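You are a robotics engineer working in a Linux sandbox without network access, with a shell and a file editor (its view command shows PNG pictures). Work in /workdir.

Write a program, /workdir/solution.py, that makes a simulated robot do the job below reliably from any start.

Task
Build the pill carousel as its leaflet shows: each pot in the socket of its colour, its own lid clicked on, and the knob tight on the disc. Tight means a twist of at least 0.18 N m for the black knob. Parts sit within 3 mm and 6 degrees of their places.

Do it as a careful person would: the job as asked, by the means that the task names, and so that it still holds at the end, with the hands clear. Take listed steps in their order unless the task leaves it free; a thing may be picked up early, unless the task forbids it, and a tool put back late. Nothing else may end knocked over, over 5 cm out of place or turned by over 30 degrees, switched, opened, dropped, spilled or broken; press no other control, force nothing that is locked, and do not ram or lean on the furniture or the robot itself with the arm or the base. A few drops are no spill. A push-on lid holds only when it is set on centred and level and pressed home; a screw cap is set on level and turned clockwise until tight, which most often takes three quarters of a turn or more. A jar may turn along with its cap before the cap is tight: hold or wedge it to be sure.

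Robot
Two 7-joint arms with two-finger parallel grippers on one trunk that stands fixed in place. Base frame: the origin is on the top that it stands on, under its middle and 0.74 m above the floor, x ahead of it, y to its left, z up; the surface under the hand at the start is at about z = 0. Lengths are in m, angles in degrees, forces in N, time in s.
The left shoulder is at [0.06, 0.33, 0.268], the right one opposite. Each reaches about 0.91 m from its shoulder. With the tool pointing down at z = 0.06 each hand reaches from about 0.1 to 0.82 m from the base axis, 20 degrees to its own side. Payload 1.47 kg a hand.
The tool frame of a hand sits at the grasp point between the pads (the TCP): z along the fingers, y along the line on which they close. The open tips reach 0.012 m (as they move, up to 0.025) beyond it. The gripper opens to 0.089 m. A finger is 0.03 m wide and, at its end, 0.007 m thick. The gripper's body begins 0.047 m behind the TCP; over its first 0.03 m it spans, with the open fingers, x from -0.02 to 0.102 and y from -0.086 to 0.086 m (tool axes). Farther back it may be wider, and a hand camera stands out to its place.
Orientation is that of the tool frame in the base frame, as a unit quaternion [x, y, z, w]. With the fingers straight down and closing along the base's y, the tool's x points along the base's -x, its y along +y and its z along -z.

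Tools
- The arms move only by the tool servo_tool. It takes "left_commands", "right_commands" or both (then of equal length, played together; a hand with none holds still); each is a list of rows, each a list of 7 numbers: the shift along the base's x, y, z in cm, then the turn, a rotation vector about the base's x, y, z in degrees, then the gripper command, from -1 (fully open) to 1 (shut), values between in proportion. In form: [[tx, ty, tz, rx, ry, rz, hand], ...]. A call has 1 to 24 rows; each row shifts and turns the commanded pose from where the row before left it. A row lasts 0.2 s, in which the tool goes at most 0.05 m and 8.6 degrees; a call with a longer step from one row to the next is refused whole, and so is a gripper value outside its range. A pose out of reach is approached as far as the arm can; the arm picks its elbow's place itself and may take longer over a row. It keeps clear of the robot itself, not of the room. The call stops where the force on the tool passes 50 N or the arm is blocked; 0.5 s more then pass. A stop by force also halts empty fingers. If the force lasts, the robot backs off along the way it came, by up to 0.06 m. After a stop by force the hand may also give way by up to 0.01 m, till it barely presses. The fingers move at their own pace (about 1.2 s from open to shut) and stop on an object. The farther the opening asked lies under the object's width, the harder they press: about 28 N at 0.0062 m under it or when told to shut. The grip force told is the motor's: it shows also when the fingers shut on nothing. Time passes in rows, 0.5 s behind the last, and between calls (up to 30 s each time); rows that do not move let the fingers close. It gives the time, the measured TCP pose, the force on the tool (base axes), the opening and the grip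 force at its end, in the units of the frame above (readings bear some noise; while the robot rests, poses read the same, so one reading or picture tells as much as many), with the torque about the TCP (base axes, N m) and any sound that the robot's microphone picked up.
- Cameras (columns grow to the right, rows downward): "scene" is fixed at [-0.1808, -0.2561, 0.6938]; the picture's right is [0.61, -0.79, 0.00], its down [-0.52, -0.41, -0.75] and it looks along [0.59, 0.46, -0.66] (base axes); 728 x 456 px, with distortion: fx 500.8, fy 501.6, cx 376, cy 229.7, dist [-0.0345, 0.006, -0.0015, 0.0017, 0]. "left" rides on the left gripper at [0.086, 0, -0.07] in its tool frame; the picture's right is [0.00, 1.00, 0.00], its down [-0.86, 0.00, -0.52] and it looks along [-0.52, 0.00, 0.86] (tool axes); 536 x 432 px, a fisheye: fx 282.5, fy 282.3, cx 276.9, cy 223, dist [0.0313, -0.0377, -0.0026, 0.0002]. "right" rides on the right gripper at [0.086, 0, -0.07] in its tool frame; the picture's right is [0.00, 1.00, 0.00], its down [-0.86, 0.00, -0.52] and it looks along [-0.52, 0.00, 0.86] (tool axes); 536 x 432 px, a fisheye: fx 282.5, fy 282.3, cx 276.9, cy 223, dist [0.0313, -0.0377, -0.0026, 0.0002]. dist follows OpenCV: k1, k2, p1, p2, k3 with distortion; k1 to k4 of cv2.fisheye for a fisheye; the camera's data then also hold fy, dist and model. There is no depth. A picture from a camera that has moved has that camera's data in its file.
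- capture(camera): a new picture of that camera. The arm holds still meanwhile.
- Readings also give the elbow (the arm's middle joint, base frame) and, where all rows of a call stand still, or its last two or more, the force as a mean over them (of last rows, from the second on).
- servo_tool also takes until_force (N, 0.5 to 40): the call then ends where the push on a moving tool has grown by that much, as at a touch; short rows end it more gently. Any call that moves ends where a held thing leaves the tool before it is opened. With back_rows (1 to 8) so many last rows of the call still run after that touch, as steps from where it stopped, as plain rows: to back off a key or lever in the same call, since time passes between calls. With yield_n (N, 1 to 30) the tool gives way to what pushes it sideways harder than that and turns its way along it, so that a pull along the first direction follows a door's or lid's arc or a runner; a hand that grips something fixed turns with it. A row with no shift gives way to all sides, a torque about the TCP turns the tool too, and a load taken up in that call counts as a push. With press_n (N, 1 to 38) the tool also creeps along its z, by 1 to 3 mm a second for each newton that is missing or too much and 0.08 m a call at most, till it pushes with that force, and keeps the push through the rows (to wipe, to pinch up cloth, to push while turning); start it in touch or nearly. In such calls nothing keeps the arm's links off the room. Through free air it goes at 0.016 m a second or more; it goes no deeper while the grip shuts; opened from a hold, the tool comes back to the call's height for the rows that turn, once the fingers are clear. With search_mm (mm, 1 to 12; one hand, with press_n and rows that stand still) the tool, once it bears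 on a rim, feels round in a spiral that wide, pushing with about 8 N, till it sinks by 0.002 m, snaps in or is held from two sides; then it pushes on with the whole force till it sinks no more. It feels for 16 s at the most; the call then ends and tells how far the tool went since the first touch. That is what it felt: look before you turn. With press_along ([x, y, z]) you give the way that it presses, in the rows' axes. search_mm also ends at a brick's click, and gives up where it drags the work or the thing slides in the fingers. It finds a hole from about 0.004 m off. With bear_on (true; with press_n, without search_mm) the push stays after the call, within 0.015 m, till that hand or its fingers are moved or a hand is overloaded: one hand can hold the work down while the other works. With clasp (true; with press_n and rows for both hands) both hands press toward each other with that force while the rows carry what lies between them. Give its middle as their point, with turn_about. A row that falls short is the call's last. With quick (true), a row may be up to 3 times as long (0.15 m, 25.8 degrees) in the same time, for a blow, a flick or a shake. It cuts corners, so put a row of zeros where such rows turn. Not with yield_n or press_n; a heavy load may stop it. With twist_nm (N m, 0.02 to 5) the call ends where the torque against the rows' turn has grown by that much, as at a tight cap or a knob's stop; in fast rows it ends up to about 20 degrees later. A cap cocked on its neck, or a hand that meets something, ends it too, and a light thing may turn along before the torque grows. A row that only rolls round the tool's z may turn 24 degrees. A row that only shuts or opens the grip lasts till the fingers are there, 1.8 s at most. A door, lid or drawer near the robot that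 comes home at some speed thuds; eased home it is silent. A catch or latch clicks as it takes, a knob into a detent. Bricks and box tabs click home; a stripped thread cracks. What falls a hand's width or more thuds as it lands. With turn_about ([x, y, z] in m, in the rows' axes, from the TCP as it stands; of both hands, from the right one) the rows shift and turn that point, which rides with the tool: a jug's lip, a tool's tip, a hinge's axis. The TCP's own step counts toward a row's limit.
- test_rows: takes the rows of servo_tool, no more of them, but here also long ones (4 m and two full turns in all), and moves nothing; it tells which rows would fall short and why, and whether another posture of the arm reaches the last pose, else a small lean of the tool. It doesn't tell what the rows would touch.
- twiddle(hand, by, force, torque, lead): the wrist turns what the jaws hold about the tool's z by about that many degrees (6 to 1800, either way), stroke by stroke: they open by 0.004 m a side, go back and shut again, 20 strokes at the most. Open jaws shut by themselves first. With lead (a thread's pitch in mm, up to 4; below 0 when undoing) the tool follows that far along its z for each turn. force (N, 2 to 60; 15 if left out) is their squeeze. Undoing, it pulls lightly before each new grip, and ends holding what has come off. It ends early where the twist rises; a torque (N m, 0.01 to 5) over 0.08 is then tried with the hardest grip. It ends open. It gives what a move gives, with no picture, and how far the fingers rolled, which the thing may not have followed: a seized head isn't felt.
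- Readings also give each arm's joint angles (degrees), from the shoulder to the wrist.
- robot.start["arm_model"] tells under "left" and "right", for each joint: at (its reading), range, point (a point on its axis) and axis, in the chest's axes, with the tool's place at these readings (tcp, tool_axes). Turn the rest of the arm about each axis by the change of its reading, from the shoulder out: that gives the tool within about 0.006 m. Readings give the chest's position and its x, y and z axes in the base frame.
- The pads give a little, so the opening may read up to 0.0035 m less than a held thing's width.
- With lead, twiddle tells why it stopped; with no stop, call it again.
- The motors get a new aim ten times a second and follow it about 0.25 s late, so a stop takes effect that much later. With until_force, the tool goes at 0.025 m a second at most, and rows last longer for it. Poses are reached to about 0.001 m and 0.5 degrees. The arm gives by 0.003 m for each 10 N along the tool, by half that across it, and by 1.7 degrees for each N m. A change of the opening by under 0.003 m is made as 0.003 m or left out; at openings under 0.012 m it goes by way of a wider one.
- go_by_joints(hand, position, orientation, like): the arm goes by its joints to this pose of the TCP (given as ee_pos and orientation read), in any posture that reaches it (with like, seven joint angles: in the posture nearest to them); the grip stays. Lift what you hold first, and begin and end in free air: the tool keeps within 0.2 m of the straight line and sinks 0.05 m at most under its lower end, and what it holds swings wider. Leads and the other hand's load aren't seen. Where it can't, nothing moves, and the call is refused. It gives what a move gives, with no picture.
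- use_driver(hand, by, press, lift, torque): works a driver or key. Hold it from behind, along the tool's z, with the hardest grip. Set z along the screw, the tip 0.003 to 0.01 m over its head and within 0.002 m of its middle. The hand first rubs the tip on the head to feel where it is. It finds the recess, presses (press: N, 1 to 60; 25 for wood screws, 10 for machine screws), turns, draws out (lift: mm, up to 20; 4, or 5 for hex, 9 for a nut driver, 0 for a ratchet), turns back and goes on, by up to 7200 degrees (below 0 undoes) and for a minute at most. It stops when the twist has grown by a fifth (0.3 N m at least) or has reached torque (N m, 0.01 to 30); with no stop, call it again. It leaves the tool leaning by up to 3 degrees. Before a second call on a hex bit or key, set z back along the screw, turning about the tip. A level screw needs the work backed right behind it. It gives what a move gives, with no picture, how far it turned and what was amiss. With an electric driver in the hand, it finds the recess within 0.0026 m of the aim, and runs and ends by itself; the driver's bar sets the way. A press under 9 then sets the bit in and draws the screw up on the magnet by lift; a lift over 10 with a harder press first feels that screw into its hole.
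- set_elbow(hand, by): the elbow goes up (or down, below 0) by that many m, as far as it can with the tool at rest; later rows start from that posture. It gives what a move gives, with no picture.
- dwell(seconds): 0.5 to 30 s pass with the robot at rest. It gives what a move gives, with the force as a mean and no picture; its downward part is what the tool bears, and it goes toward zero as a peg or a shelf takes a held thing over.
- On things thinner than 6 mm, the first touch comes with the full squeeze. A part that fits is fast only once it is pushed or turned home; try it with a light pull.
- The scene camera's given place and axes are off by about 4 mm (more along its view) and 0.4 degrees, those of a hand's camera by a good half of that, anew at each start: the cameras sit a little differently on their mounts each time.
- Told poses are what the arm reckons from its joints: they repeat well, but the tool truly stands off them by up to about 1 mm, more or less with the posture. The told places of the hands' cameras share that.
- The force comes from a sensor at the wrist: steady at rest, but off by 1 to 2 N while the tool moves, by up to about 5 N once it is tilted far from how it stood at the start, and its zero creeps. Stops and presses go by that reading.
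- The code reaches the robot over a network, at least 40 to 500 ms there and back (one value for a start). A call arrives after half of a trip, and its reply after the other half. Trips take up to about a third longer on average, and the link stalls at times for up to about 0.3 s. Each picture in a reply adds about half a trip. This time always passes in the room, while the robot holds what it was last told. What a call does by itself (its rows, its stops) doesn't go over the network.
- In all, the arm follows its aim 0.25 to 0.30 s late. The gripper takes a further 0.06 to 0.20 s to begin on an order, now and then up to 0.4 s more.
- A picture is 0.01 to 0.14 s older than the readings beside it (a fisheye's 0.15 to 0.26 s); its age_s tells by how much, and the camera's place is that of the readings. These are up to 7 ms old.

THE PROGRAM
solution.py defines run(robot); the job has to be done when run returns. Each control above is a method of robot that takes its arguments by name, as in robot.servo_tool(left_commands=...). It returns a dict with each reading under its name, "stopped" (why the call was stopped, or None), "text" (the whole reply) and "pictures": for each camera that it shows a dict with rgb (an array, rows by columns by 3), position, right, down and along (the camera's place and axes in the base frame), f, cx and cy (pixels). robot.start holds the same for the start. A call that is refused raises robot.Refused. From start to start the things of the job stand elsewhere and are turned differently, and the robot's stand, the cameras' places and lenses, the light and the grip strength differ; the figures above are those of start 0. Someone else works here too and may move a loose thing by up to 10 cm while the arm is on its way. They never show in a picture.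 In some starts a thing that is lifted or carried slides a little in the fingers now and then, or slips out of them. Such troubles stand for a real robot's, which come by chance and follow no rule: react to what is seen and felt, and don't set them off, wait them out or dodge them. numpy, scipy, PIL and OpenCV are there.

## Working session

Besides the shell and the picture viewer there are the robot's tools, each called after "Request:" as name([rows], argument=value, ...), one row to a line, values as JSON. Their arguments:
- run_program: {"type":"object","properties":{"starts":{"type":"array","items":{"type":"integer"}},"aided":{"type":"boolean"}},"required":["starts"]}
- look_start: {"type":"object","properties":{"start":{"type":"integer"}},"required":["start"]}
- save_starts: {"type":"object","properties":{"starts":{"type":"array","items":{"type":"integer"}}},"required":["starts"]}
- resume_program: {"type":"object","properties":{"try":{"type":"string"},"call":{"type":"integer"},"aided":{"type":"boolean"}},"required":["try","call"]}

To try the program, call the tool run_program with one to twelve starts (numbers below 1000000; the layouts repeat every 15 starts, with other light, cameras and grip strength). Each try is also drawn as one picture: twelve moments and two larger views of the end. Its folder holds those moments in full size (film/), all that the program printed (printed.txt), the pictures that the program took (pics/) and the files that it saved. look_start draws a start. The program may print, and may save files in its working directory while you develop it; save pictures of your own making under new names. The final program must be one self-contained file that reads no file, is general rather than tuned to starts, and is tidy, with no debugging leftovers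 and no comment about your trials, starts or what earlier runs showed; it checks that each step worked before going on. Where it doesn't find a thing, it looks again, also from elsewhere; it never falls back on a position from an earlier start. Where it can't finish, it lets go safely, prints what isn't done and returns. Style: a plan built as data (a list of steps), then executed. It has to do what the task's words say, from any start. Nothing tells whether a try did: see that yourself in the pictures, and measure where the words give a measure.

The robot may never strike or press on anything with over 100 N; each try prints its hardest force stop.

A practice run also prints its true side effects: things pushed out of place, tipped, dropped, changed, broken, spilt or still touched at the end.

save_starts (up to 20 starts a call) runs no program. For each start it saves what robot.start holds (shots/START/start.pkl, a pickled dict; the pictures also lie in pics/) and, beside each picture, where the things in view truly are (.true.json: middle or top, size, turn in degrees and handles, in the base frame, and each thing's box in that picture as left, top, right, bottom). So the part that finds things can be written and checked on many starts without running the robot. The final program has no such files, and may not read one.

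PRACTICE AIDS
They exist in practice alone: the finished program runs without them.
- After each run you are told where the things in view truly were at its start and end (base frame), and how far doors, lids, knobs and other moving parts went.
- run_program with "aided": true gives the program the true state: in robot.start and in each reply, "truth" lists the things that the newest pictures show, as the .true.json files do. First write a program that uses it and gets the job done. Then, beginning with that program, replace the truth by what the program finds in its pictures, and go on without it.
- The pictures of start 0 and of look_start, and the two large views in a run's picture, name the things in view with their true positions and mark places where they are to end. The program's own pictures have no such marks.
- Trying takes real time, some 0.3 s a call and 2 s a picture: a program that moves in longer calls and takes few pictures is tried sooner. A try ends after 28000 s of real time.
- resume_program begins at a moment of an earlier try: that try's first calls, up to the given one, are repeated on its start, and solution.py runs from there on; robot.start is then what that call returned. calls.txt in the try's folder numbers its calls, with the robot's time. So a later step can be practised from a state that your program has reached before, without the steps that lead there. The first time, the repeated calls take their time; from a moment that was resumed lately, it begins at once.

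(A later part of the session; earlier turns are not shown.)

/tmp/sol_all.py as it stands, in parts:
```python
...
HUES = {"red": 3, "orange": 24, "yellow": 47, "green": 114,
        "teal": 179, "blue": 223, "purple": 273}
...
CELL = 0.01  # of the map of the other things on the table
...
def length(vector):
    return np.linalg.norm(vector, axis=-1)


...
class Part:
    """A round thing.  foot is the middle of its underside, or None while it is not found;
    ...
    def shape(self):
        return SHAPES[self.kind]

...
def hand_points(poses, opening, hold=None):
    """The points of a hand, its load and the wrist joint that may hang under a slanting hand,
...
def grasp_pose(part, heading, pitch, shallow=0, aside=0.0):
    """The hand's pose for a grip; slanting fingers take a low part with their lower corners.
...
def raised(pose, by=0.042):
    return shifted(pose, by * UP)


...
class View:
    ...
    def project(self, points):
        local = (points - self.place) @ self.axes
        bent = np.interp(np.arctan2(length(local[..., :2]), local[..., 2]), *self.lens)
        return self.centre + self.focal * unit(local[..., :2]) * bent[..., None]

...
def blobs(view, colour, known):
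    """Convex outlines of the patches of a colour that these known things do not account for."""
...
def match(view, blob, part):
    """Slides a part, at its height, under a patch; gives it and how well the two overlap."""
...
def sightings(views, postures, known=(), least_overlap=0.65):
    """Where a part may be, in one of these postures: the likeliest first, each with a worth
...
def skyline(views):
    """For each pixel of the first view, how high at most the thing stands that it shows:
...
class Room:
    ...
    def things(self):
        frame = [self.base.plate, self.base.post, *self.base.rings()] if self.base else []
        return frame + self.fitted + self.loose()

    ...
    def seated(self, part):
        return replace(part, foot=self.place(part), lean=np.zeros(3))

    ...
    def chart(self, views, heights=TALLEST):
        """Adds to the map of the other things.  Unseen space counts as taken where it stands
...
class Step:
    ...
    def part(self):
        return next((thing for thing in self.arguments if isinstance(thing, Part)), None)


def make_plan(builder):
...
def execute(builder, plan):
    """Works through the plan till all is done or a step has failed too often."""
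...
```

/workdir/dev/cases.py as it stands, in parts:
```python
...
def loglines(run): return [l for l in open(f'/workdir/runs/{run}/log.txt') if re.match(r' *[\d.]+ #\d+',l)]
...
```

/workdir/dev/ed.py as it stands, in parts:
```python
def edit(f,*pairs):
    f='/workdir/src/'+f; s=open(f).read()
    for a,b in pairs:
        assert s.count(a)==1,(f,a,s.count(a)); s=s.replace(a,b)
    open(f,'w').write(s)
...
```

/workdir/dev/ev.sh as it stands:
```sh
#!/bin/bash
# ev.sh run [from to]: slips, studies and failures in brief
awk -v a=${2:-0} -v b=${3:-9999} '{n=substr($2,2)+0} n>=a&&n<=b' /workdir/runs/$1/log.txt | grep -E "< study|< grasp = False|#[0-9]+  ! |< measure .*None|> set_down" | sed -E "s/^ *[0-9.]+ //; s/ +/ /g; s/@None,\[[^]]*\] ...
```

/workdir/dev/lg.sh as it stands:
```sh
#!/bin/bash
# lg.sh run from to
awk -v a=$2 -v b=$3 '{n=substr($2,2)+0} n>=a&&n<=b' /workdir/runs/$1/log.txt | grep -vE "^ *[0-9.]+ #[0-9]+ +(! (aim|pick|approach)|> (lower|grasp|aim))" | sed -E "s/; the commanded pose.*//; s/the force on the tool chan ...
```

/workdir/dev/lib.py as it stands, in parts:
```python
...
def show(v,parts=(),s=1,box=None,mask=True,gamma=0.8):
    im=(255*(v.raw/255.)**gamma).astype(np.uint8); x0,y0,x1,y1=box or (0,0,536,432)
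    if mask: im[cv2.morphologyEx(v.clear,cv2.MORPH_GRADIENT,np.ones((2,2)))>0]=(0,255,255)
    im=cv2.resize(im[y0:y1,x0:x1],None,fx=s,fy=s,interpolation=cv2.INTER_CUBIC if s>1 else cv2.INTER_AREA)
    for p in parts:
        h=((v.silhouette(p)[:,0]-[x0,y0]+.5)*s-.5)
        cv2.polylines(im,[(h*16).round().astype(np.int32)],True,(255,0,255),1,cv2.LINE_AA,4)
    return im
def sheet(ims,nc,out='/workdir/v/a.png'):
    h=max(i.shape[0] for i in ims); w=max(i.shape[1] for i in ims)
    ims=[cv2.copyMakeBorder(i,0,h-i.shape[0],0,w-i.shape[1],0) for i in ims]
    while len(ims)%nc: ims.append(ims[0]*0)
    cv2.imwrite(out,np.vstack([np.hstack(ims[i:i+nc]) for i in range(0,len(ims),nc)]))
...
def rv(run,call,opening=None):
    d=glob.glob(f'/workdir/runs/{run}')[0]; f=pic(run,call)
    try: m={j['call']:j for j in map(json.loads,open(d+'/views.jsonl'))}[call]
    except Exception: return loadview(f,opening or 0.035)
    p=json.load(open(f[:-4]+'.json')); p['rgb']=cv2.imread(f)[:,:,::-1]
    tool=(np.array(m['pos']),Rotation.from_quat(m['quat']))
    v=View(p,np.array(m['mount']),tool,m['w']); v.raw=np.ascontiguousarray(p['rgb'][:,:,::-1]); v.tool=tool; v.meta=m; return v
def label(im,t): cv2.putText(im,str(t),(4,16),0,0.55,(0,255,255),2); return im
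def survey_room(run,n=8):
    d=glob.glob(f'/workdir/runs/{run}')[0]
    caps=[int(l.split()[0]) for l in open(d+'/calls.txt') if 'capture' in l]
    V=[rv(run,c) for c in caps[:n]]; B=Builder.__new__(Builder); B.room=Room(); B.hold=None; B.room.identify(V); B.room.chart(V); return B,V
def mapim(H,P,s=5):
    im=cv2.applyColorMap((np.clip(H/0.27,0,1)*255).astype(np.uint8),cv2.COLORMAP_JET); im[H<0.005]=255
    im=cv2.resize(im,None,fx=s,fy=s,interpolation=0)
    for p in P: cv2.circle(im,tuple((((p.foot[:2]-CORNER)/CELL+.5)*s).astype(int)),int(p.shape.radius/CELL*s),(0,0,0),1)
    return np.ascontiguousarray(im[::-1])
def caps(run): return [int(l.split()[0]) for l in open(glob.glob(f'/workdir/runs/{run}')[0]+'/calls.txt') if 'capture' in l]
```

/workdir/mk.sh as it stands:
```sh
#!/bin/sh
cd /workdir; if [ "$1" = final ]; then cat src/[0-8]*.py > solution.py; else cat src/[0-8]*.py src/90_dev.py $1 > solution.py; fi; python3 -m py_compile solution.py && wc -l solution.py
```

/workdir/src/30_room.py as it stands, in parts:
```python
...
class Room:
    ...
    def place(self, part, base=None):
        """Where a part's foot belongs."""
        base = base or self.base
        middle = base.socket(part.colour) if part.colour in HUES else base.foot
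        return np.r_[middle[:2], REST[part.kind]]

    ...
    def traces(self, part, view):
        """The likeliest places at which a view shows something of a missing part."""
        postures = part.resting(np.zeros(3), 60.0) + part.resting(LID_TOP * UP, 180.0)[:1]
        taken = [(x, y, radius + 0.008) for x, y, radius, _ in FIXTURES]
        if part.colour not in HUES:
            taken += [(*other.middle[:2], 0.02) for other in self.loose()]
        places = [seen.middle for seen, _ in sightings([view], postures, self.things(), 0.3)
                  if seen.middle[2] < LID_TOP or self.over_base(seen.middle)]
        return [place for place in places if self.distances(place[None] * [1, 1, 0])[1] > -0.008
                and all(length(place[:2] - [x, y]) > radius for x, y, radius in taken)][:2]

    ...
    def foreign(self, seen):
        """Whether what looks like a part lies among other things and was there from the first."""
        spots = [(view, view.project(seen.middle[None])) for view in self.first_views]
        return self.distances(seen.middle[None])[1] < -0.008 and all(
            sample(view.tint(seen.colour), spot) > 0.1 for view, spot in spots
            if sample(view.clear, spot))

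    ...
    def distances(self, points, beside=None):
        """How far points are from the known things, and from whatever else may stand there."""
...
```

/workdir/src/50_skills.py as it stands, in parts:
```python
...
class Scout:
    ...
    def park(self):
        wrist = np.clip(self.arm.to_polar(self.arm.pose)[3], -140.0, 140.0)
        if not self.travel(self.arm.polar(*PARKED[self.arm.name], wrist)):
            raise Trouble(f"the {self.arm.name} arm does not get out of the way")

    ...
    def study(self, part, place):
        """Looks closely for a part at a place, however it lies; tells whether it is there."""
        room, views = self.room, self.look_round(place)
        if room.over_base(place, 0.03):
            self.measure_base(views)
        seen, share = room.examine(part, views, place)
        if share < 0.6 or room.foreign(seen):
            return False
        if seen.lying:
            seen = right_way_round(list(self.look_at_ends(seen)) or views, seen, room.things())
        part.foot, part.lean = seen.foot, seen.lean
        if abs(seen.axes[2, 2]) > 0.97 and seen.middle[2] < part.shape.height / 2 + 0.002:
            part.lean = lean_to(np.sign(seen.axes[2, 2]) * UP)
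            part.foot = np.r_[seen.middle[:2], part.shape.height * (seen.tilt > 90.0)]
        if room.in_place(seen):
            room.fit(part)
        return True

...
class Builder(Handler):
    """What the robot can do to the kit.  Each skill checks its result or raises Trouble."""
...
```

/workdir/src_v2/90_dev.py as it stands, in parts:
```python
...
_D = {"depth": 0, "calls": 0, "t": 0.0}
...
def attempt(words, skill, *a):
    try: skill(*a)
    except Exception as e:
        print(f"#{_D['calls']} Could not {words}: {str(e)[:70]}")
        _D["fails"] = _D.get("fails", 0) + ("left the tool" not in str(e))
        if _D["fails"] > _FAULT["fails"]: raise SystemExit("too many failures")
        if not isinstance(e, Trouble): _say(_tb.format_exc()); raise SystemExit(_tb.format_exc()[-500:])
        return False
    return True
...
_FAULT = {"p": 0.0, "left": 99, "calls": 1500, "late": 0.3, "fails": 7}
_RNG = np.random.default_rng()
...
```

```bash
cd /workdir/dev && cat > a_tmp.py <<'E'
from ed import *
edit('30_room.py',
('''self.distances(place[None] * [1, 1, 0])[1] > -0.008
''','''self.distances(place[None] * [1, 1, 0])[1] > -0.018
'''))
edit('50_skills.py',('''        if share < 0.6 or room.foreign(seen):''','''        if share < 0.6 or (part.colour in HUES and room.foreign(seen)):'''))
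edit('90_dev.py',('''        print(f"#{_D['calls']} Could not {words}: {str(e)[:70]}")
''','''        m = str(e).split("hand): ")[-1]
        print(f"#{_D['calls']} {words.replace('the ', '')[:22]}: {'fake' if 'FAKE' in m else 'SLIP' if 'left the tool' in m else m[:60]}", end="; ")
'''))
E
python3 a_tmp.py; cat > x5.py <<'E'
def _run(robot):
    b = Builder(robot); plan = make_plan(b)
    for stage, n in ((1, 1), (3, 3), (6, 2), (8, 4)):
        steps = [s for s in plan if s.stage == stage]; step = steps[_RNG.integers(len(steps))]
        _FAULT.update(left=0); execute(b, [s for s in plan if s.stage <= stage and s is not step])
        _FAULT.update(p=1.0, left=n, late=0.05); _D["fails"] = 0
        execute(b, [s for s in plan if s.stage <= stage])
        if not step.done: return print("STUCK")
    execute(b, plan); b.park(); print([s.words for s in plan if not s.done])
_FAULT.update(fails=5, calls=1800)
E
cd ..; ./mk.sh; cd dev; python3 mock.py 6 0.02 0.9 | tail -3 | cut -c1-300; cd ..; ./mk.sh dev/x5.py
```

```text
2048 solution.py
#605 click purple lid on: SLIP; The carousel is built.
sim 804 s, real 53 s, cpu 55, calls 803
[('black knob', array([ 0.   , -0.   , -0.008]))]
2058 solution.py
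```

Request:
run_program(starts=[59,62,60,71,65,72], aided=true)

```text
start 59: the program ran to its end; ended at 2322 s after 1800 calls; force stops 0; side effects: none; picture: runs/026_start59/film.png
truly, at the start (base frame, m): carousel base middle [0.387, 0.234, 0.041], turned -92.0 degrees; red pill pot middle [0.199, 0.294, 0.018], turned 88.0 degrees; orange pill pot middle [0.243, 0.489, 0.018], turned 153.0 degrees; yellow pill pot middle [0.322, 0.614, 0.018], turned 95.0 degrees; green pill pot middle [0.486, 0.402, 0.018], turned 90.0 degrees; teal pill pot middle [0.272, 0.42, 0.018], turned -6.0 degrees; blue pill pot middle [0.178, 0.405, 0.018], turned -30.0 degrees; purple pill pot middle [0.352, 0.413, 0.018], turned 152.0 degrees; grey locking disc middle [0.429, 0.569, 0.009], turned -74.0 degrees; red pot lid middle [0.362, 0.07, 0.006], turned 41.0 degrees; orange pot lid middle [0.27, 0.075, 0.006], turned 147.0 degrees; yellow pot lid middle [0.347, -0.062, 0.006], turned -154.0 degrees; green pot lid middle [0.112, 0.217, 0.006], turned -153.0 degrees; teal pot lid middle [0.452, 0.001, 0.006], turned -113.0 degrees; blue pot lid middle [0.125, -0.06, 0.006], turned 29.0 degrees; purple pot lid middle [0.418, -0.112, 0.006], turned -3.0 degrees
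truly, at the end (base frame, m): carousel base middle [0.387, 0.234, 0.041], turned -92.0 degrees; orange pill pot middle [0.427, 0.181, 0.03], turned 89.0 degrees; yellow pill pot middle [0.37, 0.169, 0.03], turned 36.0 degrees; green pill pot middle [0.327, 0.207, 0.03], turned 41.0 degrees; teal pill pot middle [0.329, 0.264, 0.03], turned -39.0 degrees; blue pill pot middle [0.375, 0.298, 0.03], turned -7.0 degrees; purple pill pot middle [0.43, 0.284, 0.03], turned -5.0 degrees; grey locking disc middle [0.387, 0.233, 0.061], turned -105.0 degrees; red pot lid middle [0.453, 0.232, 0.045], turned 65.0 degrees; orange pot lid middle [0.427, 0.181, 0.045], turned 175.0 degrees; yellow pot lid middle [0.37, 0.169, 0.045], turned 142.0 degrees; green pot lid middle [0.327, 0.207, 0.045], turned -68.0 degrees; teal pot lid middle [0.329, 0.264, 0.045], turned -83.0 degrees; blue pot lid middle [0.375, 0.298, 0.045], turned 103.0 degrees; purple pot lid middle [0.43, 0.284, 0.045], turned 131.0 degrees; black knob middle [0.497, 0.329, 0.016], turned 127.0 degrees
#198 put purple pot in its : fake; #449 click teal lid on: fake; #477 click teal lid on: fake; #535 click teal lid on: fake; #595 put disc on post: fake; #620 put disc on post: fake; #940 set knob on stud: the black knob is nowhere to be seen; #1219 set knob on stud: the black knob is nowhere to be seen; #1472 set knob on stud: the black knob is nowhere to be seen; #1715 set knob on stud: fake; #1749 set knob on stud: fake; #1783 set knob on stud: fake; call limit
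sim 2322 s, real 1825 s, cpu 163, calls 1801

start 62: the program ran to its end; ended at 1687 s after 1006 calls; force stops 0; side effects: pc lid fri is still touched; picture: runs/026_start62/film.png
truly, at the start (base frame, m): carousel base middle [0.232, 0.333, 0.041], turned -75.0 degrees; red pill pot middle [0.106, 0.495, 0.018], turned 8.0 degrees; orange pill pot middle [0.173, 0.509, 0.018], turned 103.0 degrees; yellow pill pot middle [0.297, 0.515, 0.018], turned -159.0 degrees; green pill pot middle [0.02, 0.416, 0.018], turned 125.0 degrees; teal pill pot middle [0.0, 0.57, 0.018], turned 74.0 degrees; blue pill pot middle [0.035, 0.206, 0.018], turned -164.0 degrees; purple pill pot middle [0.272, 0.583, 0.018], turned 50.0 degrees; grey locking disc middle [0.137, 0.607, 0.009], turned -176.0 degrees; red pot lid middle [0.406, 0.028, 0.006], turned 28.0 degrees; orange pot lid middle [0.15, 0.074, 0.006], turned 176.0 degrees; yellow pot lid middle [0.315, 0.054, 0.006], turned 172.0 degrees; green pot lid middle [0.162, 0.16, 0.006], turned -120.0 degrees; teal pot lid middle [0.426, 0.144, 0.006], turned -46.0 degrees; blue pot lid middle [0.352, 0.152, 0.006], turned -56.0 degrees; purple pot lid middle [0.146, -0.045, 0.006], turned 35.0 degrees
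truly, at the end (base frame, m): carousel base middle [0.276, 0.329, 0.041], turned 63.0 degrees; red pill pot middle [0.217, 0.359, 0.03], turned 162.0 degrees; orange pill pot middle [0.264, 0.394, 0.03], turned 152.0 degrees; yellow pill pot middle [0.319, 0.38, 0.03], turned 159.0 degrees; green pill pot middle [0.343, 0.327, 0.03], turned 33.0 degrees; teal pill pot middle [0.31, 0.079, 0.054], turned -163.0 degrees; blue pill pot middle [0.26, 0.265, 0.03], turned -118.0 degrees; purple pill pot middle [0.216, 0.302, 0.03], turned 170.0 degrees; grey locking disc middle [0.137, 0.607, 0.009], turned -176.0 degrees; red pot lid middle [0.217, 0.359, 0.045], turned -47.0 degrees; orange pot lid middle [0.264, 0.394, 0.045], turned 51.0 degrees; yellow pot lid middle [0.319, 0.38, 0.045], turned 151.0 degrees; green pot lid middle [0.343, 0.327, 0.045], turned -143.0 degrees; teal pot lid middle [0.311, 0.079, 0.069], turned -137.0 degrees; blue pot lid middle [0.26, 0.265, 0.045], turned -140.0 degrees; purple pot lid middle [0.216, 0.302, 0.045], turned -15.0 degrees
#96 put yellow pot in its : the left arm did not arrive; #137 put teal pot in its so: the left arm did not arrive; #153 put teal pot in its so: the left arm did not arrive; #199 put green pot in its s: out of reach; #260 put red pot in its soc: fake; #484 click orange lid on: the left arm did not arrive; #495 click orange lid on: fake; #526 click orange lid on: fake; #647 click orange lid on: fake; #733 click orange lid on: the orange lid does not go into its place; #929 see that lids are in p: the teal lid is not in its place; #959 click teal lid on: there is no place to set the teal lid down; #983 recover: there is no place to set the teal lid down; #1006 recover: there is no place to set the teal lid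 down; too many failures
sim 1686 s, real 1376 s, cpu 82, calls 1006

start 60: the program ran to its end; ended at 491 s after 334 calls; force stops 0; side effects: pc pot fri is still touched; picture: runs/026_start60/film.png
truly, at the start (base frame, m): carousel base middle [0.406, 0.255, 0.041], turned 82.0 degrees; red pill pot middle [0.188, 0.334, 0.018], turned -114.0 degrees; orange pill pot middle [0.422, 0.445, 0.018], turned 86.0 degrees; yellow pill pot middle [0.271, 0.365, 0.018], turned -147.0 degrees; green pill pot middle [0.198, 0.423, 0.018], turned -140.0 degrees; teal pill pot middle [0.335, 0.493, 0.018], turned 120.0 degrees; blue pill pot middle [0.49, 0.5, 0.018], turned -59.0 degrees; purple pill pot middle [0.571, 0.524, 0.018], turned 34.0 degrees; grey locking disc middle [0.16, 0.563, 0.009], turned 144.0 degrees; red pot lid middle [0.226, 0.249, 0.006], turned 178.0 degrees; orange pot lid middle [0.083, 0.081, 0.006], turned 9.0 degrees; yellow pot lid middle [0.375, -0.072, 0.006], turned 97.0 degrees; green pot lid middle [0.533, -0.015, 0.006], turned -33.0 degrees; teal pot lid middle [0.272, 0.075, 0.006], turned 152.0 degrees; blue pot lid middle [0.194, 0.003, 0.006], turned -93.0 degrees; purple pot lid middle [0.4, 0.1, 0.006], turned -20.0 degrees
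truly, at the end (base frame, m): carousel base middle [0.406, 0.255, 0.041], turned 82.0 degrees; red pill pot middle [0.341, 0.264, 0.03], turned -161.0 degrees; orange pill pot middle [0.373, 0.311, 0.03], turned 65.0 degrees; yellow pill pot middle [0.43, 0.317, 0.03], turned -159.0 degrees; green pill pot middle [0.469, 0.275, 0.03], turned -106.0 degrees; teal pill pot middle [0.351, 0.459, 0.06], turned 64.0 degrees; blue pill pot middle [0.412, 0.189, 0.03], turned -132.0 degrees; purple pill pot middle [0.359, 0.209, 0.03], turned 37.0 degrees; grey locking disc middle [0.16, 0.563, 0.009], turned 144.0 degrees; red pot lid middle [0.226, 0.249, 0.006], turned 178.0 degrees; orange pot lid middle [0.083, 0.081, 0.006], turned 9.0 degrees; yellow pot lid middle [0.375, -0.072, 0.006], turned 97.0 degrees; green pot lid middle [0.533, -0.015, 0.006], turned -33.0 degrees; teal pot lid middle [0.272, 0.075, 0.006], turned 152.0 degrees; blue pot lid middle [0.194, 0.003, 0.006], turned -93.0 degrees; purple pot lid middle [0.4, 0.1, 0.006], turned -20.0 degrees
#168 put teal pot in its so: the place of the teal pot is out of reach; #197 put teal pot in its so: the place of the teal pot is out of reach; #247 put teal pot in its so: the place of the teal pot is out of reach; #276 put teal pot in its so: the place of the teal pot is out of reach; #305 put teal pot in its so: the place of the teal pot is out of reach; #334 put teal pot in its so: the place of the teal pot is out of reach; too many failures
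sim 491 s, real 339 s, cpu 27, calls 334

start 71: the program ran to its end; ended at 1375 s after 887 calls; force stops 0; side effects: none; picture: runs/026_start71/film.png
truly, at the start (base frame, m): carousel base middle [0.364, 0.2, 0.041], turned -101.0 degrees; red pill pot middle [0.546, 0.506, 0.018], turned -104.0 degrees; orange pill pot middle [0.465, 0.37, 0.018], turned 89.0 degrees; yellow pill pot middle [0.113, 0.124, 0.018], turned -128.0 degrees; green pill pot middle [0.522, 0.425, 0.018], turned -108.0 degrees; teal pill pot middle [0.133, 0.237, 0.018], turned -54.0 degrees; blue pill pot middle [0.285, 0.415, 0.018], turned 115.0 degrees; purple pill pot middle [0.272, 0.531, 0.018], turned 136.0 degrees; grey locking disc middle [0.415, 0.516, 0.009], turned -72.0 degrees; red pot lid middle [0.258, 0.027, 0.006], turned -57.0 degrees; orange pot lid middle [0.133, 0.043, 0.006], turned -20.0 degrees; yellow pot lid middle [0.335, 0.019, 0.006], turned 30.0 degrees; green pot lid middle [0.239, 0.355, 0.006], turned 163.0 degrees; teal pot lid middle [0.418, -0.009, 0.006], turned -44.0 degrees; blue pot lid middle [0.307, -0.077, 0.006], turned -88.0 degrees; purple pot lid middle [0.367, 0.354, 0.006], turned 124.0 degrees
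truly, at the end (base frame, m): carousel base middle [0.362, 0.202, 0.041], turned -100.0 degrees; red pill pot middle [0.427, 0.191, 0.03], turned -49.0 degrees; orange pill pot middle [0.394, 0.144, 0.03], turned 70.0 degrees; grey locking disc middle [0.362, 0.202, 0.061], turned -82.0 degrees; red pot lid middle [0.427, 0.191, 0.045], turned -5.0 degrees; orange pot lid middle [0.394, 0.144, 0.045], turned 11.0 degrees; yellow pot lid middle [0.337, 0.141, 0.045], turned 44.0 degrees; green pot lid middle [0.299, 0.184, 0.045], turned -159.0 degrees; teal pot lid middle [0.308, 0.24, 0.045], turned -51.0 degrees; blue pot lid middle [0.358, 0.269, 0.045], turned 48.0 degrees; purple pot lid middle [0.411, 0.246, 0.045], turned 150.0 degrees; black knob middle [0.362, 0.202, 0.08], turned -22.0 degrees; nebuliser leaflet middle [0.531, -0.342, 0.133], turned -101.0 degrees; nebuliser compressor middle [0.314, -0.259, 0.046], turned -101.0 degrees; yellow air filter middle [0.184, -0.376, 0.011], turned -101.0 degrees; white mouthpiece middle [0.173, -0.309, 0.018], turned -116.0 degrees
#145 put teal pot in its so: SLIP; #171 put teal pot in its so: SLIP; #222 put red pot in its soc: fake; #448 click green lid on: fake; #475 click green lid on: fake; #502 click green lid on: fake; #588 put disc on post: fake; #630 put disc on post: fake; #684 set knob on stud: fake; #711 set knob on stud: fake; #744 set knob on stud: fake; #779 set knob on stud: fake; []
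sim 1375 s, real 1066 s, cpu 67, calls 887

start 65: the program ran to its end; ended at 1509 s after 938 calls; force stops 0; side effects: none; picture: runs/026_start65/film.png
truly, at the start (base frame, m): carousel base middle [0.35, 0.24, 0.041], turned -99.0 degrees; red pill pot middle [0.44, 0.612, 0.018], turned -73.0 degrees; orange pill pot middle [0.455, 0.458, 0.018], turned -155.0 degrees; yellow pill pot middle [0.207, 0.113, 0.018], turned -17.0 degrees; green pill pot middle [0.533, 0.589, 0.018], turned -140.0 degrees; teal pill pot middle [0.292, 0.486, 0.018], turned -112.0 degrees; blue pill pot middle [0.427, 0.546, 0.018], turned 81.0 degrees; purple pill pot middle [0.39, 0.401, 0.018], turned 117.0 degrees; grey locking disc middle [0.316, 0.6, 0.009], turned -65.0 degrees; red pot lid middle [0.18, 0.335, 0.006], turned -4.0 degrees; orange pot lid middle [0.274, -0.041, 0.006], turned 23.0 degrees; yellow pot lid middle [0.341, -0.046, 0.006], turned -14.0 degrees; green pot lid middle [0.176, 0.228, 0.006], turned -59.0 degrees; teal pot lid middle [0.504, -0.005, 0.006], turned 158.0 degrees; blue pot lid middle [0.112, 0.057, 0.006], turned 109.0 degrees; purple pot lid middle [0.417, 0.043, 0.006], turned -98.0 degrees
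truly, at the end (base frame, m): carousel base middle [0.348, 0.239, 0.041], turned -100.0 degrees; orange pill pot middle [0.38, 0.182, 0.03], turned 115.0 degrees; yellow pill pot middle [0.323, 0.179, 0.03], turned 12.0 degrees; green pill pot middle [0.285, 0.221, 0.03], turned -105.0 degrees; teal pill pot middle [0.295, 0.278, 0.03], turned -163.0 degrees; grey locking disc middle [0.347, 0.24, 0.061], turned 92.0 degrees; red pot lid middle [0.413, 0.228, 0.045], turned 53.0 degrees; orange pot lid middle [0.38, 0.182, 0.045], turned 65.0 degrees; yellow pot lid middle [0.323, 0.179, 0.045], turned -65.0 degrees; green pot lid middle [0.285, 0.221, 0.045], turned 3.0 degrees; teal pot lid middle [0.295, 0.278, 0.045], turned -178.0 degrees; blue pot lid middle [0.344, 0.306, 0.045], turned 80.0 degrees; purple pot lid middle [0.398, 0.283, 0.045], turned -67.0 degrees; black knob middle [0.348, 0.239, 0.08], turned -160.0 degrees; nebuliser leaflet middle [0.523, -0.294, 0.133], turned -99.0 degrees; nebuliser compressor middle [0.303, -0.219, 0.046], turned -99.0 degrees
#56 put red pot in its soc: the place of the red pot is out of reach; #59 recover: SLIP; #81 put red pot in its soc: the place of the red pot is out of reach; #430 click red lid on: fake; #457 click red lid on: fake; #484 click red lid on: fake; #528 click red lid on: there is no place to set the red lid down; #551 recover: there is no place to set the red lid down; #615 put disc on post: fake; #640 put disc on post: fake; #699 set knob on stud: fake; #782 set knob on stud: fake; #809 set knob on stud: fake; #883 set knob on stud: fake; []
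sim 1509 s, real 1204 s, cpu 73, calls 938

start 72: the program ran to its end; ended at 1608 s after 953 calls; force stops 0; side effects: none; picture: runs/026_start72/film.png
truly, at the start (base frame, m): carousel base middle [0.294, 0.27, 0.041], turned -83.0 degrees; red pill pot middle [0.296, 0.637, 0.018], turned -54.0 degrees; orange pill pot middle [0.106, 0.252, 0.018], turned 119.0 degrees; yellow pill pot middle [0.291, 0.484, 0.018], turned -14.0 degrees; green pill pot middle [0.041, 0.243, 0.018], turned 172.0 degrees; teal pill pot middle [0.228, 0.556, 0.018], turned -57.0 degrees; blue pill pot middle [0.376, 0.462, 0.018], turned -9.0 degrees; purple pill pot middle [0.363, 0.566, 0.018], turned 23.0 degrees; grey locking disc middle [0.113, 0.509, 0.009], turned 149.0 degrees; red pot lid middle [0.345, 0.023, 0.006], turned 86.0 degrees; orange pot lid middle [0.239, 0.086, 0.006], turned 166.0 degrees; yellow pot lid middle [0.251, -0.021, 0.006], turned 163.0 degrees; green pot lid middle [0.146, 0.134, 0.006], turned 159.0 degrees; teal pot lid middle [0.333, 0.094, 0.006], turned -84.0 degrees; blue pot lid middle [0.111, -0.043, 0.006], turned 7.0 degrees; purple pot lid middle [0.398, 0.112, 0.006], turned -76.0 degrees
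truly, at the end (base frame, m): carousel base middle [0.325, 0.24, 0.041], turned -84.0 degrees; orange pill pot middle [0.371, 0.193, 0.03], turned 40.0 degrees; yellow pill pot middle [0.318, 0.174, 0.03], turned -77.0 degrees; green pill pot middle [0.27, 0.205, 0.03], turned -39.0 degrees; teal pill pot middle [0.263, 0.261, 0.03], turned -130.0 degrees; grey locking disc middle [0.326, 0.24, 0.061], turned 56.0 degrees; red pot lid middle [0.39, 0.247, 0.045], turned 119.0 degrees; orange pot lid middle [0.371, 0.193, 0.045], turned -179.0 degrees; yellow pot lid middle [0.318, 0.174, 0.045], turned -167.0 degrees; green pot lid middle [0.27, 0.205, 0.045], turned -166.0 degrees; teal pot lid middle [0.263, 0.261, 0.045], turned -77.0 degrees; blue pot lid middle [0.303, 0.302, 0.045], turned -126.0 degrees; purple pot lid middle [0.36, 0.296, 0.045], turned -5.0 degrees; black knob middle [0.325, 0.24, 0.081], turned -83.0 degrees; yellow air filter middle [0.281, -0.367, 0.011], turned -85.0 degrees; white mouthpiece middle [0.252, -0.306, 0.018], turned -100.0 degrees
#129 put orange pot in its : out of reach; #185 put teal pot in its so: the left arm did not arrive; #244 put green pot in its s: fake; #488 click blue lid on: fake; #532 click blue lid on: fake; #587 click blue lid on: fake; #677 put disc on post: fake; #704 put disc on post: fake; #760 set knob on stud: fake; #793 set knob on stud: fake; #831 set knob on stud: fake; #901 set knob on stud: fake; []
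sim 1608 s, real 1207 s, cpu 74, calls 953
```

```bash
cd /workdir/dev && ./ev.sh 026_start59 640 1800 | sed 's/study black knob = False TRUE None/x/g' | cut -c1-1500; grep -E "< study black" ../runs/026_start59/log.txt | head -24| sed -E 's/.*@None,//; s/ = .*//' | tr -s ' ' | paste -sd' '; grep "knob@" ../runs/020_start29/log.txt | head -3; grep "knob@" ../runs/026_start59/log.txt | head -3; cat > a_tmp.py <<'E'
from cases import *
for run in ('020_start29','026_start59'):
    V=[rv(run,c) for c in caps(run)[:14]]
    k=Part('knob','black',np.zeros(3))
    print(run,[(s.foot[:2].round(3).tolist(),round(w,2)) for s,w in sightings(V,[k])[:3]])
E
python3 a_tmp.py
```

```text
#685 x|#773 x|#793 x|#807 x|#820 x|#829 x|#841 x|#850 x|#863 x|#875 x|#891 x|#900 x|#912 x|#934 x|#940 ! seat the black knob is nowhere to be seen')|#967 x|#976 x|#1170 x|#1182 x|#1204 x|#1213 x|#1219 ! seat the black knob is nowhere to be seen')|#1232 x|#1241 x|#1250 x|#1263 x|#1316 x|#1343 x|#1356 x|#1365 x|#1377 x|#1386 x|#1399 x|#1411 x|#1423 x|#1435 x|#1457 x|#1472 x|#1472 ! seat the black knob is nowhere to be seen')|#1485 x|#1572 x|#1593 x|#1607 x|#1620 x|#1629 x|#1641 x|#1653 x|#1669 x|#1681 x|#1696 study black knob = True [0.6315 0.4702 0.0105] tilt 0 az 0 TRUE None|#1712 SD|#1715 ! seat FAKE SLIP|#1739 study black knob = True [0.6037 0.4782 0.0171] tilt 90 az 144 TRUE None|#1746 SD|#1749 ! seat FAKE SLIP|#1766 study black knob = True [0.5627 0.4759 0.0105] tilt 0 az 0 TRUE None|#1783 ! seat FAKE SLIP
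[0.3887 0.2333 0.0625] [0.1745 0.0753 0.0105] [0.7043 0.4235 0.0162] [-0.1688 0.4715 0.0162] [0.0316 0.7229 0.0162] [0.4023 0.2737 0.0162] [0.3619 0.2497 0.0162] [0.3468 0.6737 0.0162] [-0.0265 0.6247 0.0105] [0.2109 0.6966 0.0162] [0.2534 0.692 0.0162] [0.3644 0.3454 0.0162] [0.4078 0.1904 0.0162] [ 0.1906 -0.1669 0.0162] [-0.0196 0.4508 0.0105] [0.3869 0.2334 0.02 ] [0.256 0.6907 0.0162] [0.417 0.1883 0.0162] [ 0.1901 -0.1667 0.0162] [0.3954 0.2579 0.0105] [0.3802 0.2879 0.0162] [-0.0205 0.5035 0.0162] [0.3865 0.2335 0.02 ] [0.1789 0.0747 0.0105]
 781.4 #412  > seat black knob@[0.6297 0.4718 0.    ]
 781.4 #412   > pick black knob@[0.6297 0.4718 0.    ],-90.0000
 798.9 #422    < measure black knob@[0.6297 0.4718 0.    ],View = [ 0.0033 -0.0013  0.    ] 
 950.1 #673  > seat black knob@None
 950.1 #673   > search black knob@None,[0.3868 0.2337 0.    ]
 962.4 #685    < study black knob@None,[0.3887 0.2333 0.0625] = False  TRUE None
020_start29 [([0.629, 0.468], 0.07), ([0.713, 0.32], 0.04), ([0.635, 0.377], 0.03)]
026_start59 [([0.628, 0.469], 0.17), ([0.647, 0.267], 0.15), ([0.178, 0.078], 0.08)]
```

```bash
cd /workdir/dev && cat > a_tmp.py <<'E'
from cases import *
run='026_start59'
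V=[rv(run,c) for c in caps(run)[:14]]
k=Part('knob','black',np.array([0.6315,0.4702,0])); ims=[]
for i,v in enumerate(V):
    x,y=v.project(k.middle).astype(int)
    if 0<=x<536 and 0<=y<432:
        m=[(round(o,2),(p.foot[:2]*1e3).round().tolist()) for p,o in (match(v,b,replace(k,foot=np.zeros(3))) for b in blobs(v,'black',())) if length(p.foot-k.foot)<0.04]
        print(i,x,y,v.clear[y,x],m)
        if v.clear[y,x]: im=show(v,[],0.66,None,True); cv2.circle(im,(int(x*.66),int(y*.66)),12,(255,0,255),1); ims.append(label(im,i))
sheet(ims[:6],3)
E
python3 a_tmp.py
```

```text
1 329 407 0 []
2 435 287 1 [(0.64, [633.0, 474.0]), (0.58, [632.0, 473.0]), (0.51, [631.0, 473.0])]
3 453 87 1 [(0.76, [629.0, 466.0]), (0.79, [629.0, 466.0]), (0.82, [629.0, 467.0])]
7 167 398 1 []
9 28 194 1 []
10 63 91 1 [(0.66, [631.0, 475.0]), (0.62, [632.0, 475.0]), (0.54, [631.0, 474.0])]
11 424 77 1 [(0.88, [628.0, 469.0]), (0.87, [628.0, 470.0])]
12 526 27 0 []
```

View /workdir/v/a.png

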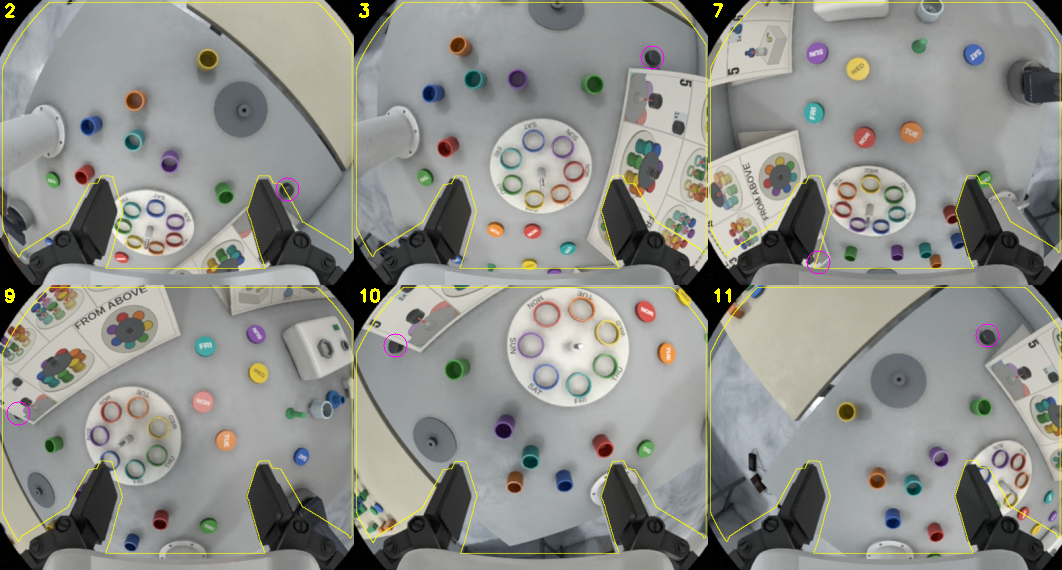

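```bash
cd /workdir/dev && ./lg.sh 026_start60 140 168 210 | grep -vE "fit \[|capture|likely"| cut -c1-210 | awk 'NR<12'; ./lg.sh 026_start65 42 57 210 | grep -vE "fit \[|capture|likely"| tail -12;  ./lg.sh 026_start65 500 530 210 | grep -vE "fit \[|capture|likely"| head -24
```

```text
 202.7 #140 . servo 1 [0.1941,0.3404,0.0343] F [-0.6,0.3,0.6] Tz 0.02 w 0.0352 27.3 ez 0.5519 
 202.7 #140 < grasp = True 
 204.3 #141 . servo 5 [0.1942,0.3409,0.0761] F [-0.6,0.4,0.4] Tz 0.01 w 0.0352 27.0 ez 0.5261 
 204.3 #141 > set_down 
 206.9 #143 . servo 8 [0.378,0.4254,0.0838] F [-0.6,0.5,0.3] Tz 0.03 w 0.0352 27.4 ez 0.5561 
 206.9 #143 < approach [ 0.3783 0.425 0.0347 31.1892 -23. ] [(0,1.7)] [ 16.622 0.332 0.035 14.567 -23. ] J[-11 5 -9 136 6 62 8]
 208.7 #144 . servo 6 [0.3775,0.4249,0.0793] F [-0.5,0.5,0.7] Tz 0.02 w 0.0352 27.4 ez 0.5551 
 213.0 #145 . servo 18 {uf: 4.0} [0.3786,0.4255,0.0344] F [-0.5,0.2,1.3] Tz 0.03 w 0.0352 26.9 ez 0.543 stopped in row 18 : TOUCH
 213.0 #145 < lower = -0.0003 
 214.3 #146 . servo 1 [0.3786,0.4255,0.0343] F [-0.6,0.3,0.9] Tz 0.02 w 0.0452 0.1 ez 0.543 
 216.0 #147 . servo 5 [0.3971,0.4366,0.0845] F [-0.6,0.3,0.6] Tz 0.01 w 0.0452 0.1 ez 0.5501 
 51.6 #49 < gauge = True 
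 55.9 #51 . servo 10 [0.4359,0.609,0.0963] F [0.6,0.1,0.1] Tz 0.0 w 0.057 0.1 ez 0.546 
 55.9 #51 < approach [ 0.4362 0.609 0.0413 81.559 0. ] [(0,0.2)] [36.559 0.468 0.041 45. 0. ] J[-36 11 -1 128 0 42 45]
 55.9 #52 < measure red pot@[0.4362 0.609 0. ] = [ 0.0035 0.0033 -0. ] 
 60.0 #54 . servo 16 {uf: 6.0} [0.4401,0.6123,0.0412] F [0.2,0.2,0.2] Tz 0.01 w 0.057 0.1 ez 0.5299 
 62.1 #55 . servo 1 [0.4402,0.6123,0.0414] F [0.2,0.1,0.5] Tz 0.01 w 0.0359 27.8 ez 0.5299 
 62.1 #55 < grasp = True 
 63.8 #56 . servo 5 [0.44,0.6121,0.0839] F [0.3,0.2,0.0] Tz -0.01 w 0.0359 27.8 ez 0.5421 
 63.8 #56 < approach None 
 63.8 #56 ! seat Trouble('the place of the red pot is out of reach')
 63.8 #56 > recover 
 64.6 #57 . servo 1 [0.4398,0.6119,0.0836] F [0.3,0.2,0.0] Tz -0.01 w 0.0359 28.5 ez 0.5421 
 712.2 #500 . servo 15 [0.3413,0.3668,0.19] F [0.5,0.5,0.3] Tz 0.0 w 0.0884 0.1 ez 0.53 
 712.2 #500 < approach [ 0.3415 0.3667 0.19 -82.5722 5. ] [(0,2.2)] [ 7.428 0.284 0.19 -90. 5. ] J[ 9 -38 -19 155 -7 61 -85]
 712.2 #501 < measure_base True [0.3497 0.2385] 350.90
 712.2 #501 < study red lid@None,[0.3427 0.3467 0.0057] = True middle [0.3446 0.3486 0.0142] tilt 19 az -90 TRUE ([0.344,0.35,0.014],25,'')
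 712.2 #501 > fit_lid red lid@[0.3446 0.3505 0.0088]
 712.2 #501 > seat red lid@[0.3446 0.3505 0.0088]
 712.2 #501 > pick red lid@[0.3446 0.3505 0.0088],-75.0000
 716.6 #503 . servo 8 [0.3444,0.359,0.0922] F [0.7,0.8,0.3] Tz -0.01 w 0.0636 0.1 ez 0.5543 
 716.6 #503 < approach [ 0.3447 0.345 0.0392 -89.5317 15. ] [(0,7.1)] [ 3.021 0.285 0.039 -92.553 15. ] J[ 17 -23 -34 162 2 41 -105]
 716.6 #504 < measure red lid@[0.3446 0.3505 0.0088] = [-0.0004 -0.0001 -0. ] 
 720.5 #506 . servo 15 {uf: 6.0} [0.3446,0.3455,0.0393] F [0.8,0.9,0.4] Tz -0.02 w 0.0636 0.1 ez 0.5631 
 722.5 #507 . servo 1 [0.3447,0.3456,0.0395] F [0.9,0.7,0.4] Tz -0.03 w 0.0414 28.0 ez 0.563 
 722.5 #507 < grasp = True 
 724.2 #508 . servo 5 [0.3444,0.3456,0.0816] F [0.8,0.8,0.1] Tz -0.03 w 0.0414 26.9 ez 0.5562 
 724.2 #508 > set_down 
 726.2 #510 . servo 6 [0.3485,0.4651,0.0812] F [0.9,0.9,0.2] Tz -0.09 w 0.0414 27.1 ez 0.56 
 726.2 #510 < approach [ 0.3481 0.4643 0.0306 -65.8545 34. ] [(0,2.5)] [ 25.003 0.318 0.031 -90.858 34. ] J[ 24 -9 -68 151 32 49 -134]
 728.0 #511 . servo 6 [0.3482,0.4646,0.0761] F [1.2,0.8,0.1] Tz -0.12 w 0.0414 27.5 ez 0.5609 
 731.2 #512 . servo 18 {uf: 4.0} [0.3485,0.4641,0.0437] F [1.0,0.8,0.5] Tz -0.09 w 0.0414 26.6 ez 0.5529 stopped in row 13 : TOUCH
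 731.2 #512 < lower = 0.0131 
 732.8 #513 . servo 5 [0.3486,0.4644,0.0909] F [0.9,0.9,-0.1] Tz -0.1 w 0.0414 27.0 ez 0.5581 
 735.8 #515 . servo 11 [0.3733,0.4433,0.0812] F [1.5,1.6,0.3] Tz 0.0 w 0.0414 27.6 ez 0.5349 
 735.8 #515 < approach [ 0.3731 0.4436 0.0306 -130.4633 34. ] [(0,3.2)] [ 19.946 0.333 0.031 -150.409 34. ] J[ 15 18 -45 127 23 76 -176]
 737.7 #516 . servo 6 [0.3734,0.4436,0.0757] F [1.5,1.5,0.1] Tz 0.0 w 0.0414 27.0 ez 0.5329 
```

```bash
cd /workdir/dev && cat >> cases.py <<'E'
def full_room(run,upto=99999):
    """the room as the survey and the gauges up to a call left it"""
    L=loglines(run); cs=caps(run)
    g=[int(l.split()[1][1:]) for l in L if '< gauge = True' in l]
    B,V=survey_room(run,cs.index(g[0])-2); r=B.room
    for c in g:
        if c<=upto: G=[rv(run,k) for k in cs[cs.index(c)-2:cs.index(c)+1]]; r.chart(G[:1],skyline(G))
    return r
def heightmap(r,s=4):
    H=((r.leeway<0)*np.arange(r.leeway.shape[2])).max(2)*CELL
    return mapim(H*0.27/0.39,r.things(),s)
E
cat > a_tmp.py <<'E'
from cases import *
ims=[]
for run,col,c in (('026_start65','red',56),('026_start60','teal',168)):
    r=full_room(run,c); ims.append(heightmap(r))
    p=r.seated(r.parts['pot',col])
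    for h in (-150,-90,0,90,150):
        pose=raised(grasp_pose(p,h,0.),0.033); P=hand_points(pose,0.045); k,o=r.distances(P,p.foot); print(run,h,k.min().round(4),o.min().round(4),P[o.argmin()])
sheet(ims,2)
E
python3 a_tmp.py
```

```text
Traceback (most recent call last):
  File "/workdir/dev/a_tmp.py", line 4, in <module>
    r=full_room(run,c); ims.append(heightmap(r))
  File "/workdir/dev/cases.py", line 32, in full_room
    B,V=survey_room(run,cs.index(g[0])-2); r=B.room
                                 ~^^^
IndexError: list index out of range
```

View /workdir/v/a.png

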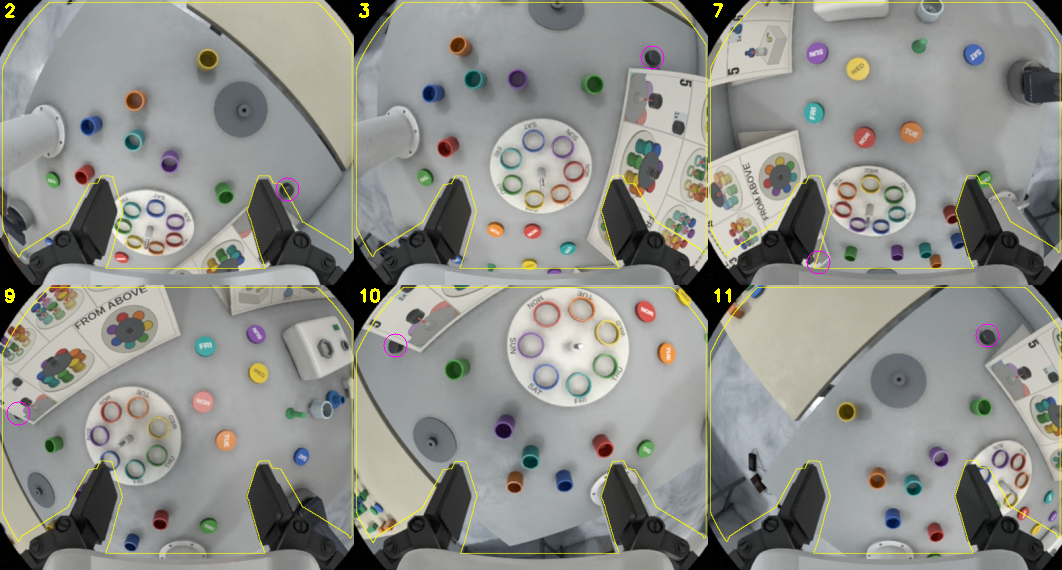

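```bash
cd /workdir/dev && sed -i "s/if '< gauge = True' in l\]/if '< gauge' in l and 'True' in l]/" cases.py && python3 a_tmp.py
```

```text
026_start65 -150 0.0275 -0.0251 [0.4708 0.2063 0.2363]
026_start65 -90 0.0219 -0.0255 [0.4829 0.2228 0.1713]
026_start65 0 0.038 -0.0483 [0.5137 0.2108 0.1763]
026_start65 90 0.0219 -0.0255 [0.4829 0.2228 0.1713]
026_start65 150 0.0362 -0.0139 [0.4594 0.2308 0.2363]
026_start60 -150 0.019 -0.0328 [0.5184 0.1928 0.1935]
026_start60 -90 0.02 -0.0359 [0.5109 0.1799 0.2149]
026_start60 0 0.0299 -0.0669 [0.5789 0.1974 0.1863]
026_start60 90 0.02 -0.0359 [0.5109 0.1799 0.2149]
026_start60 150 0.038 -0.0202 [0.5026 0.1979 0.2363]
```

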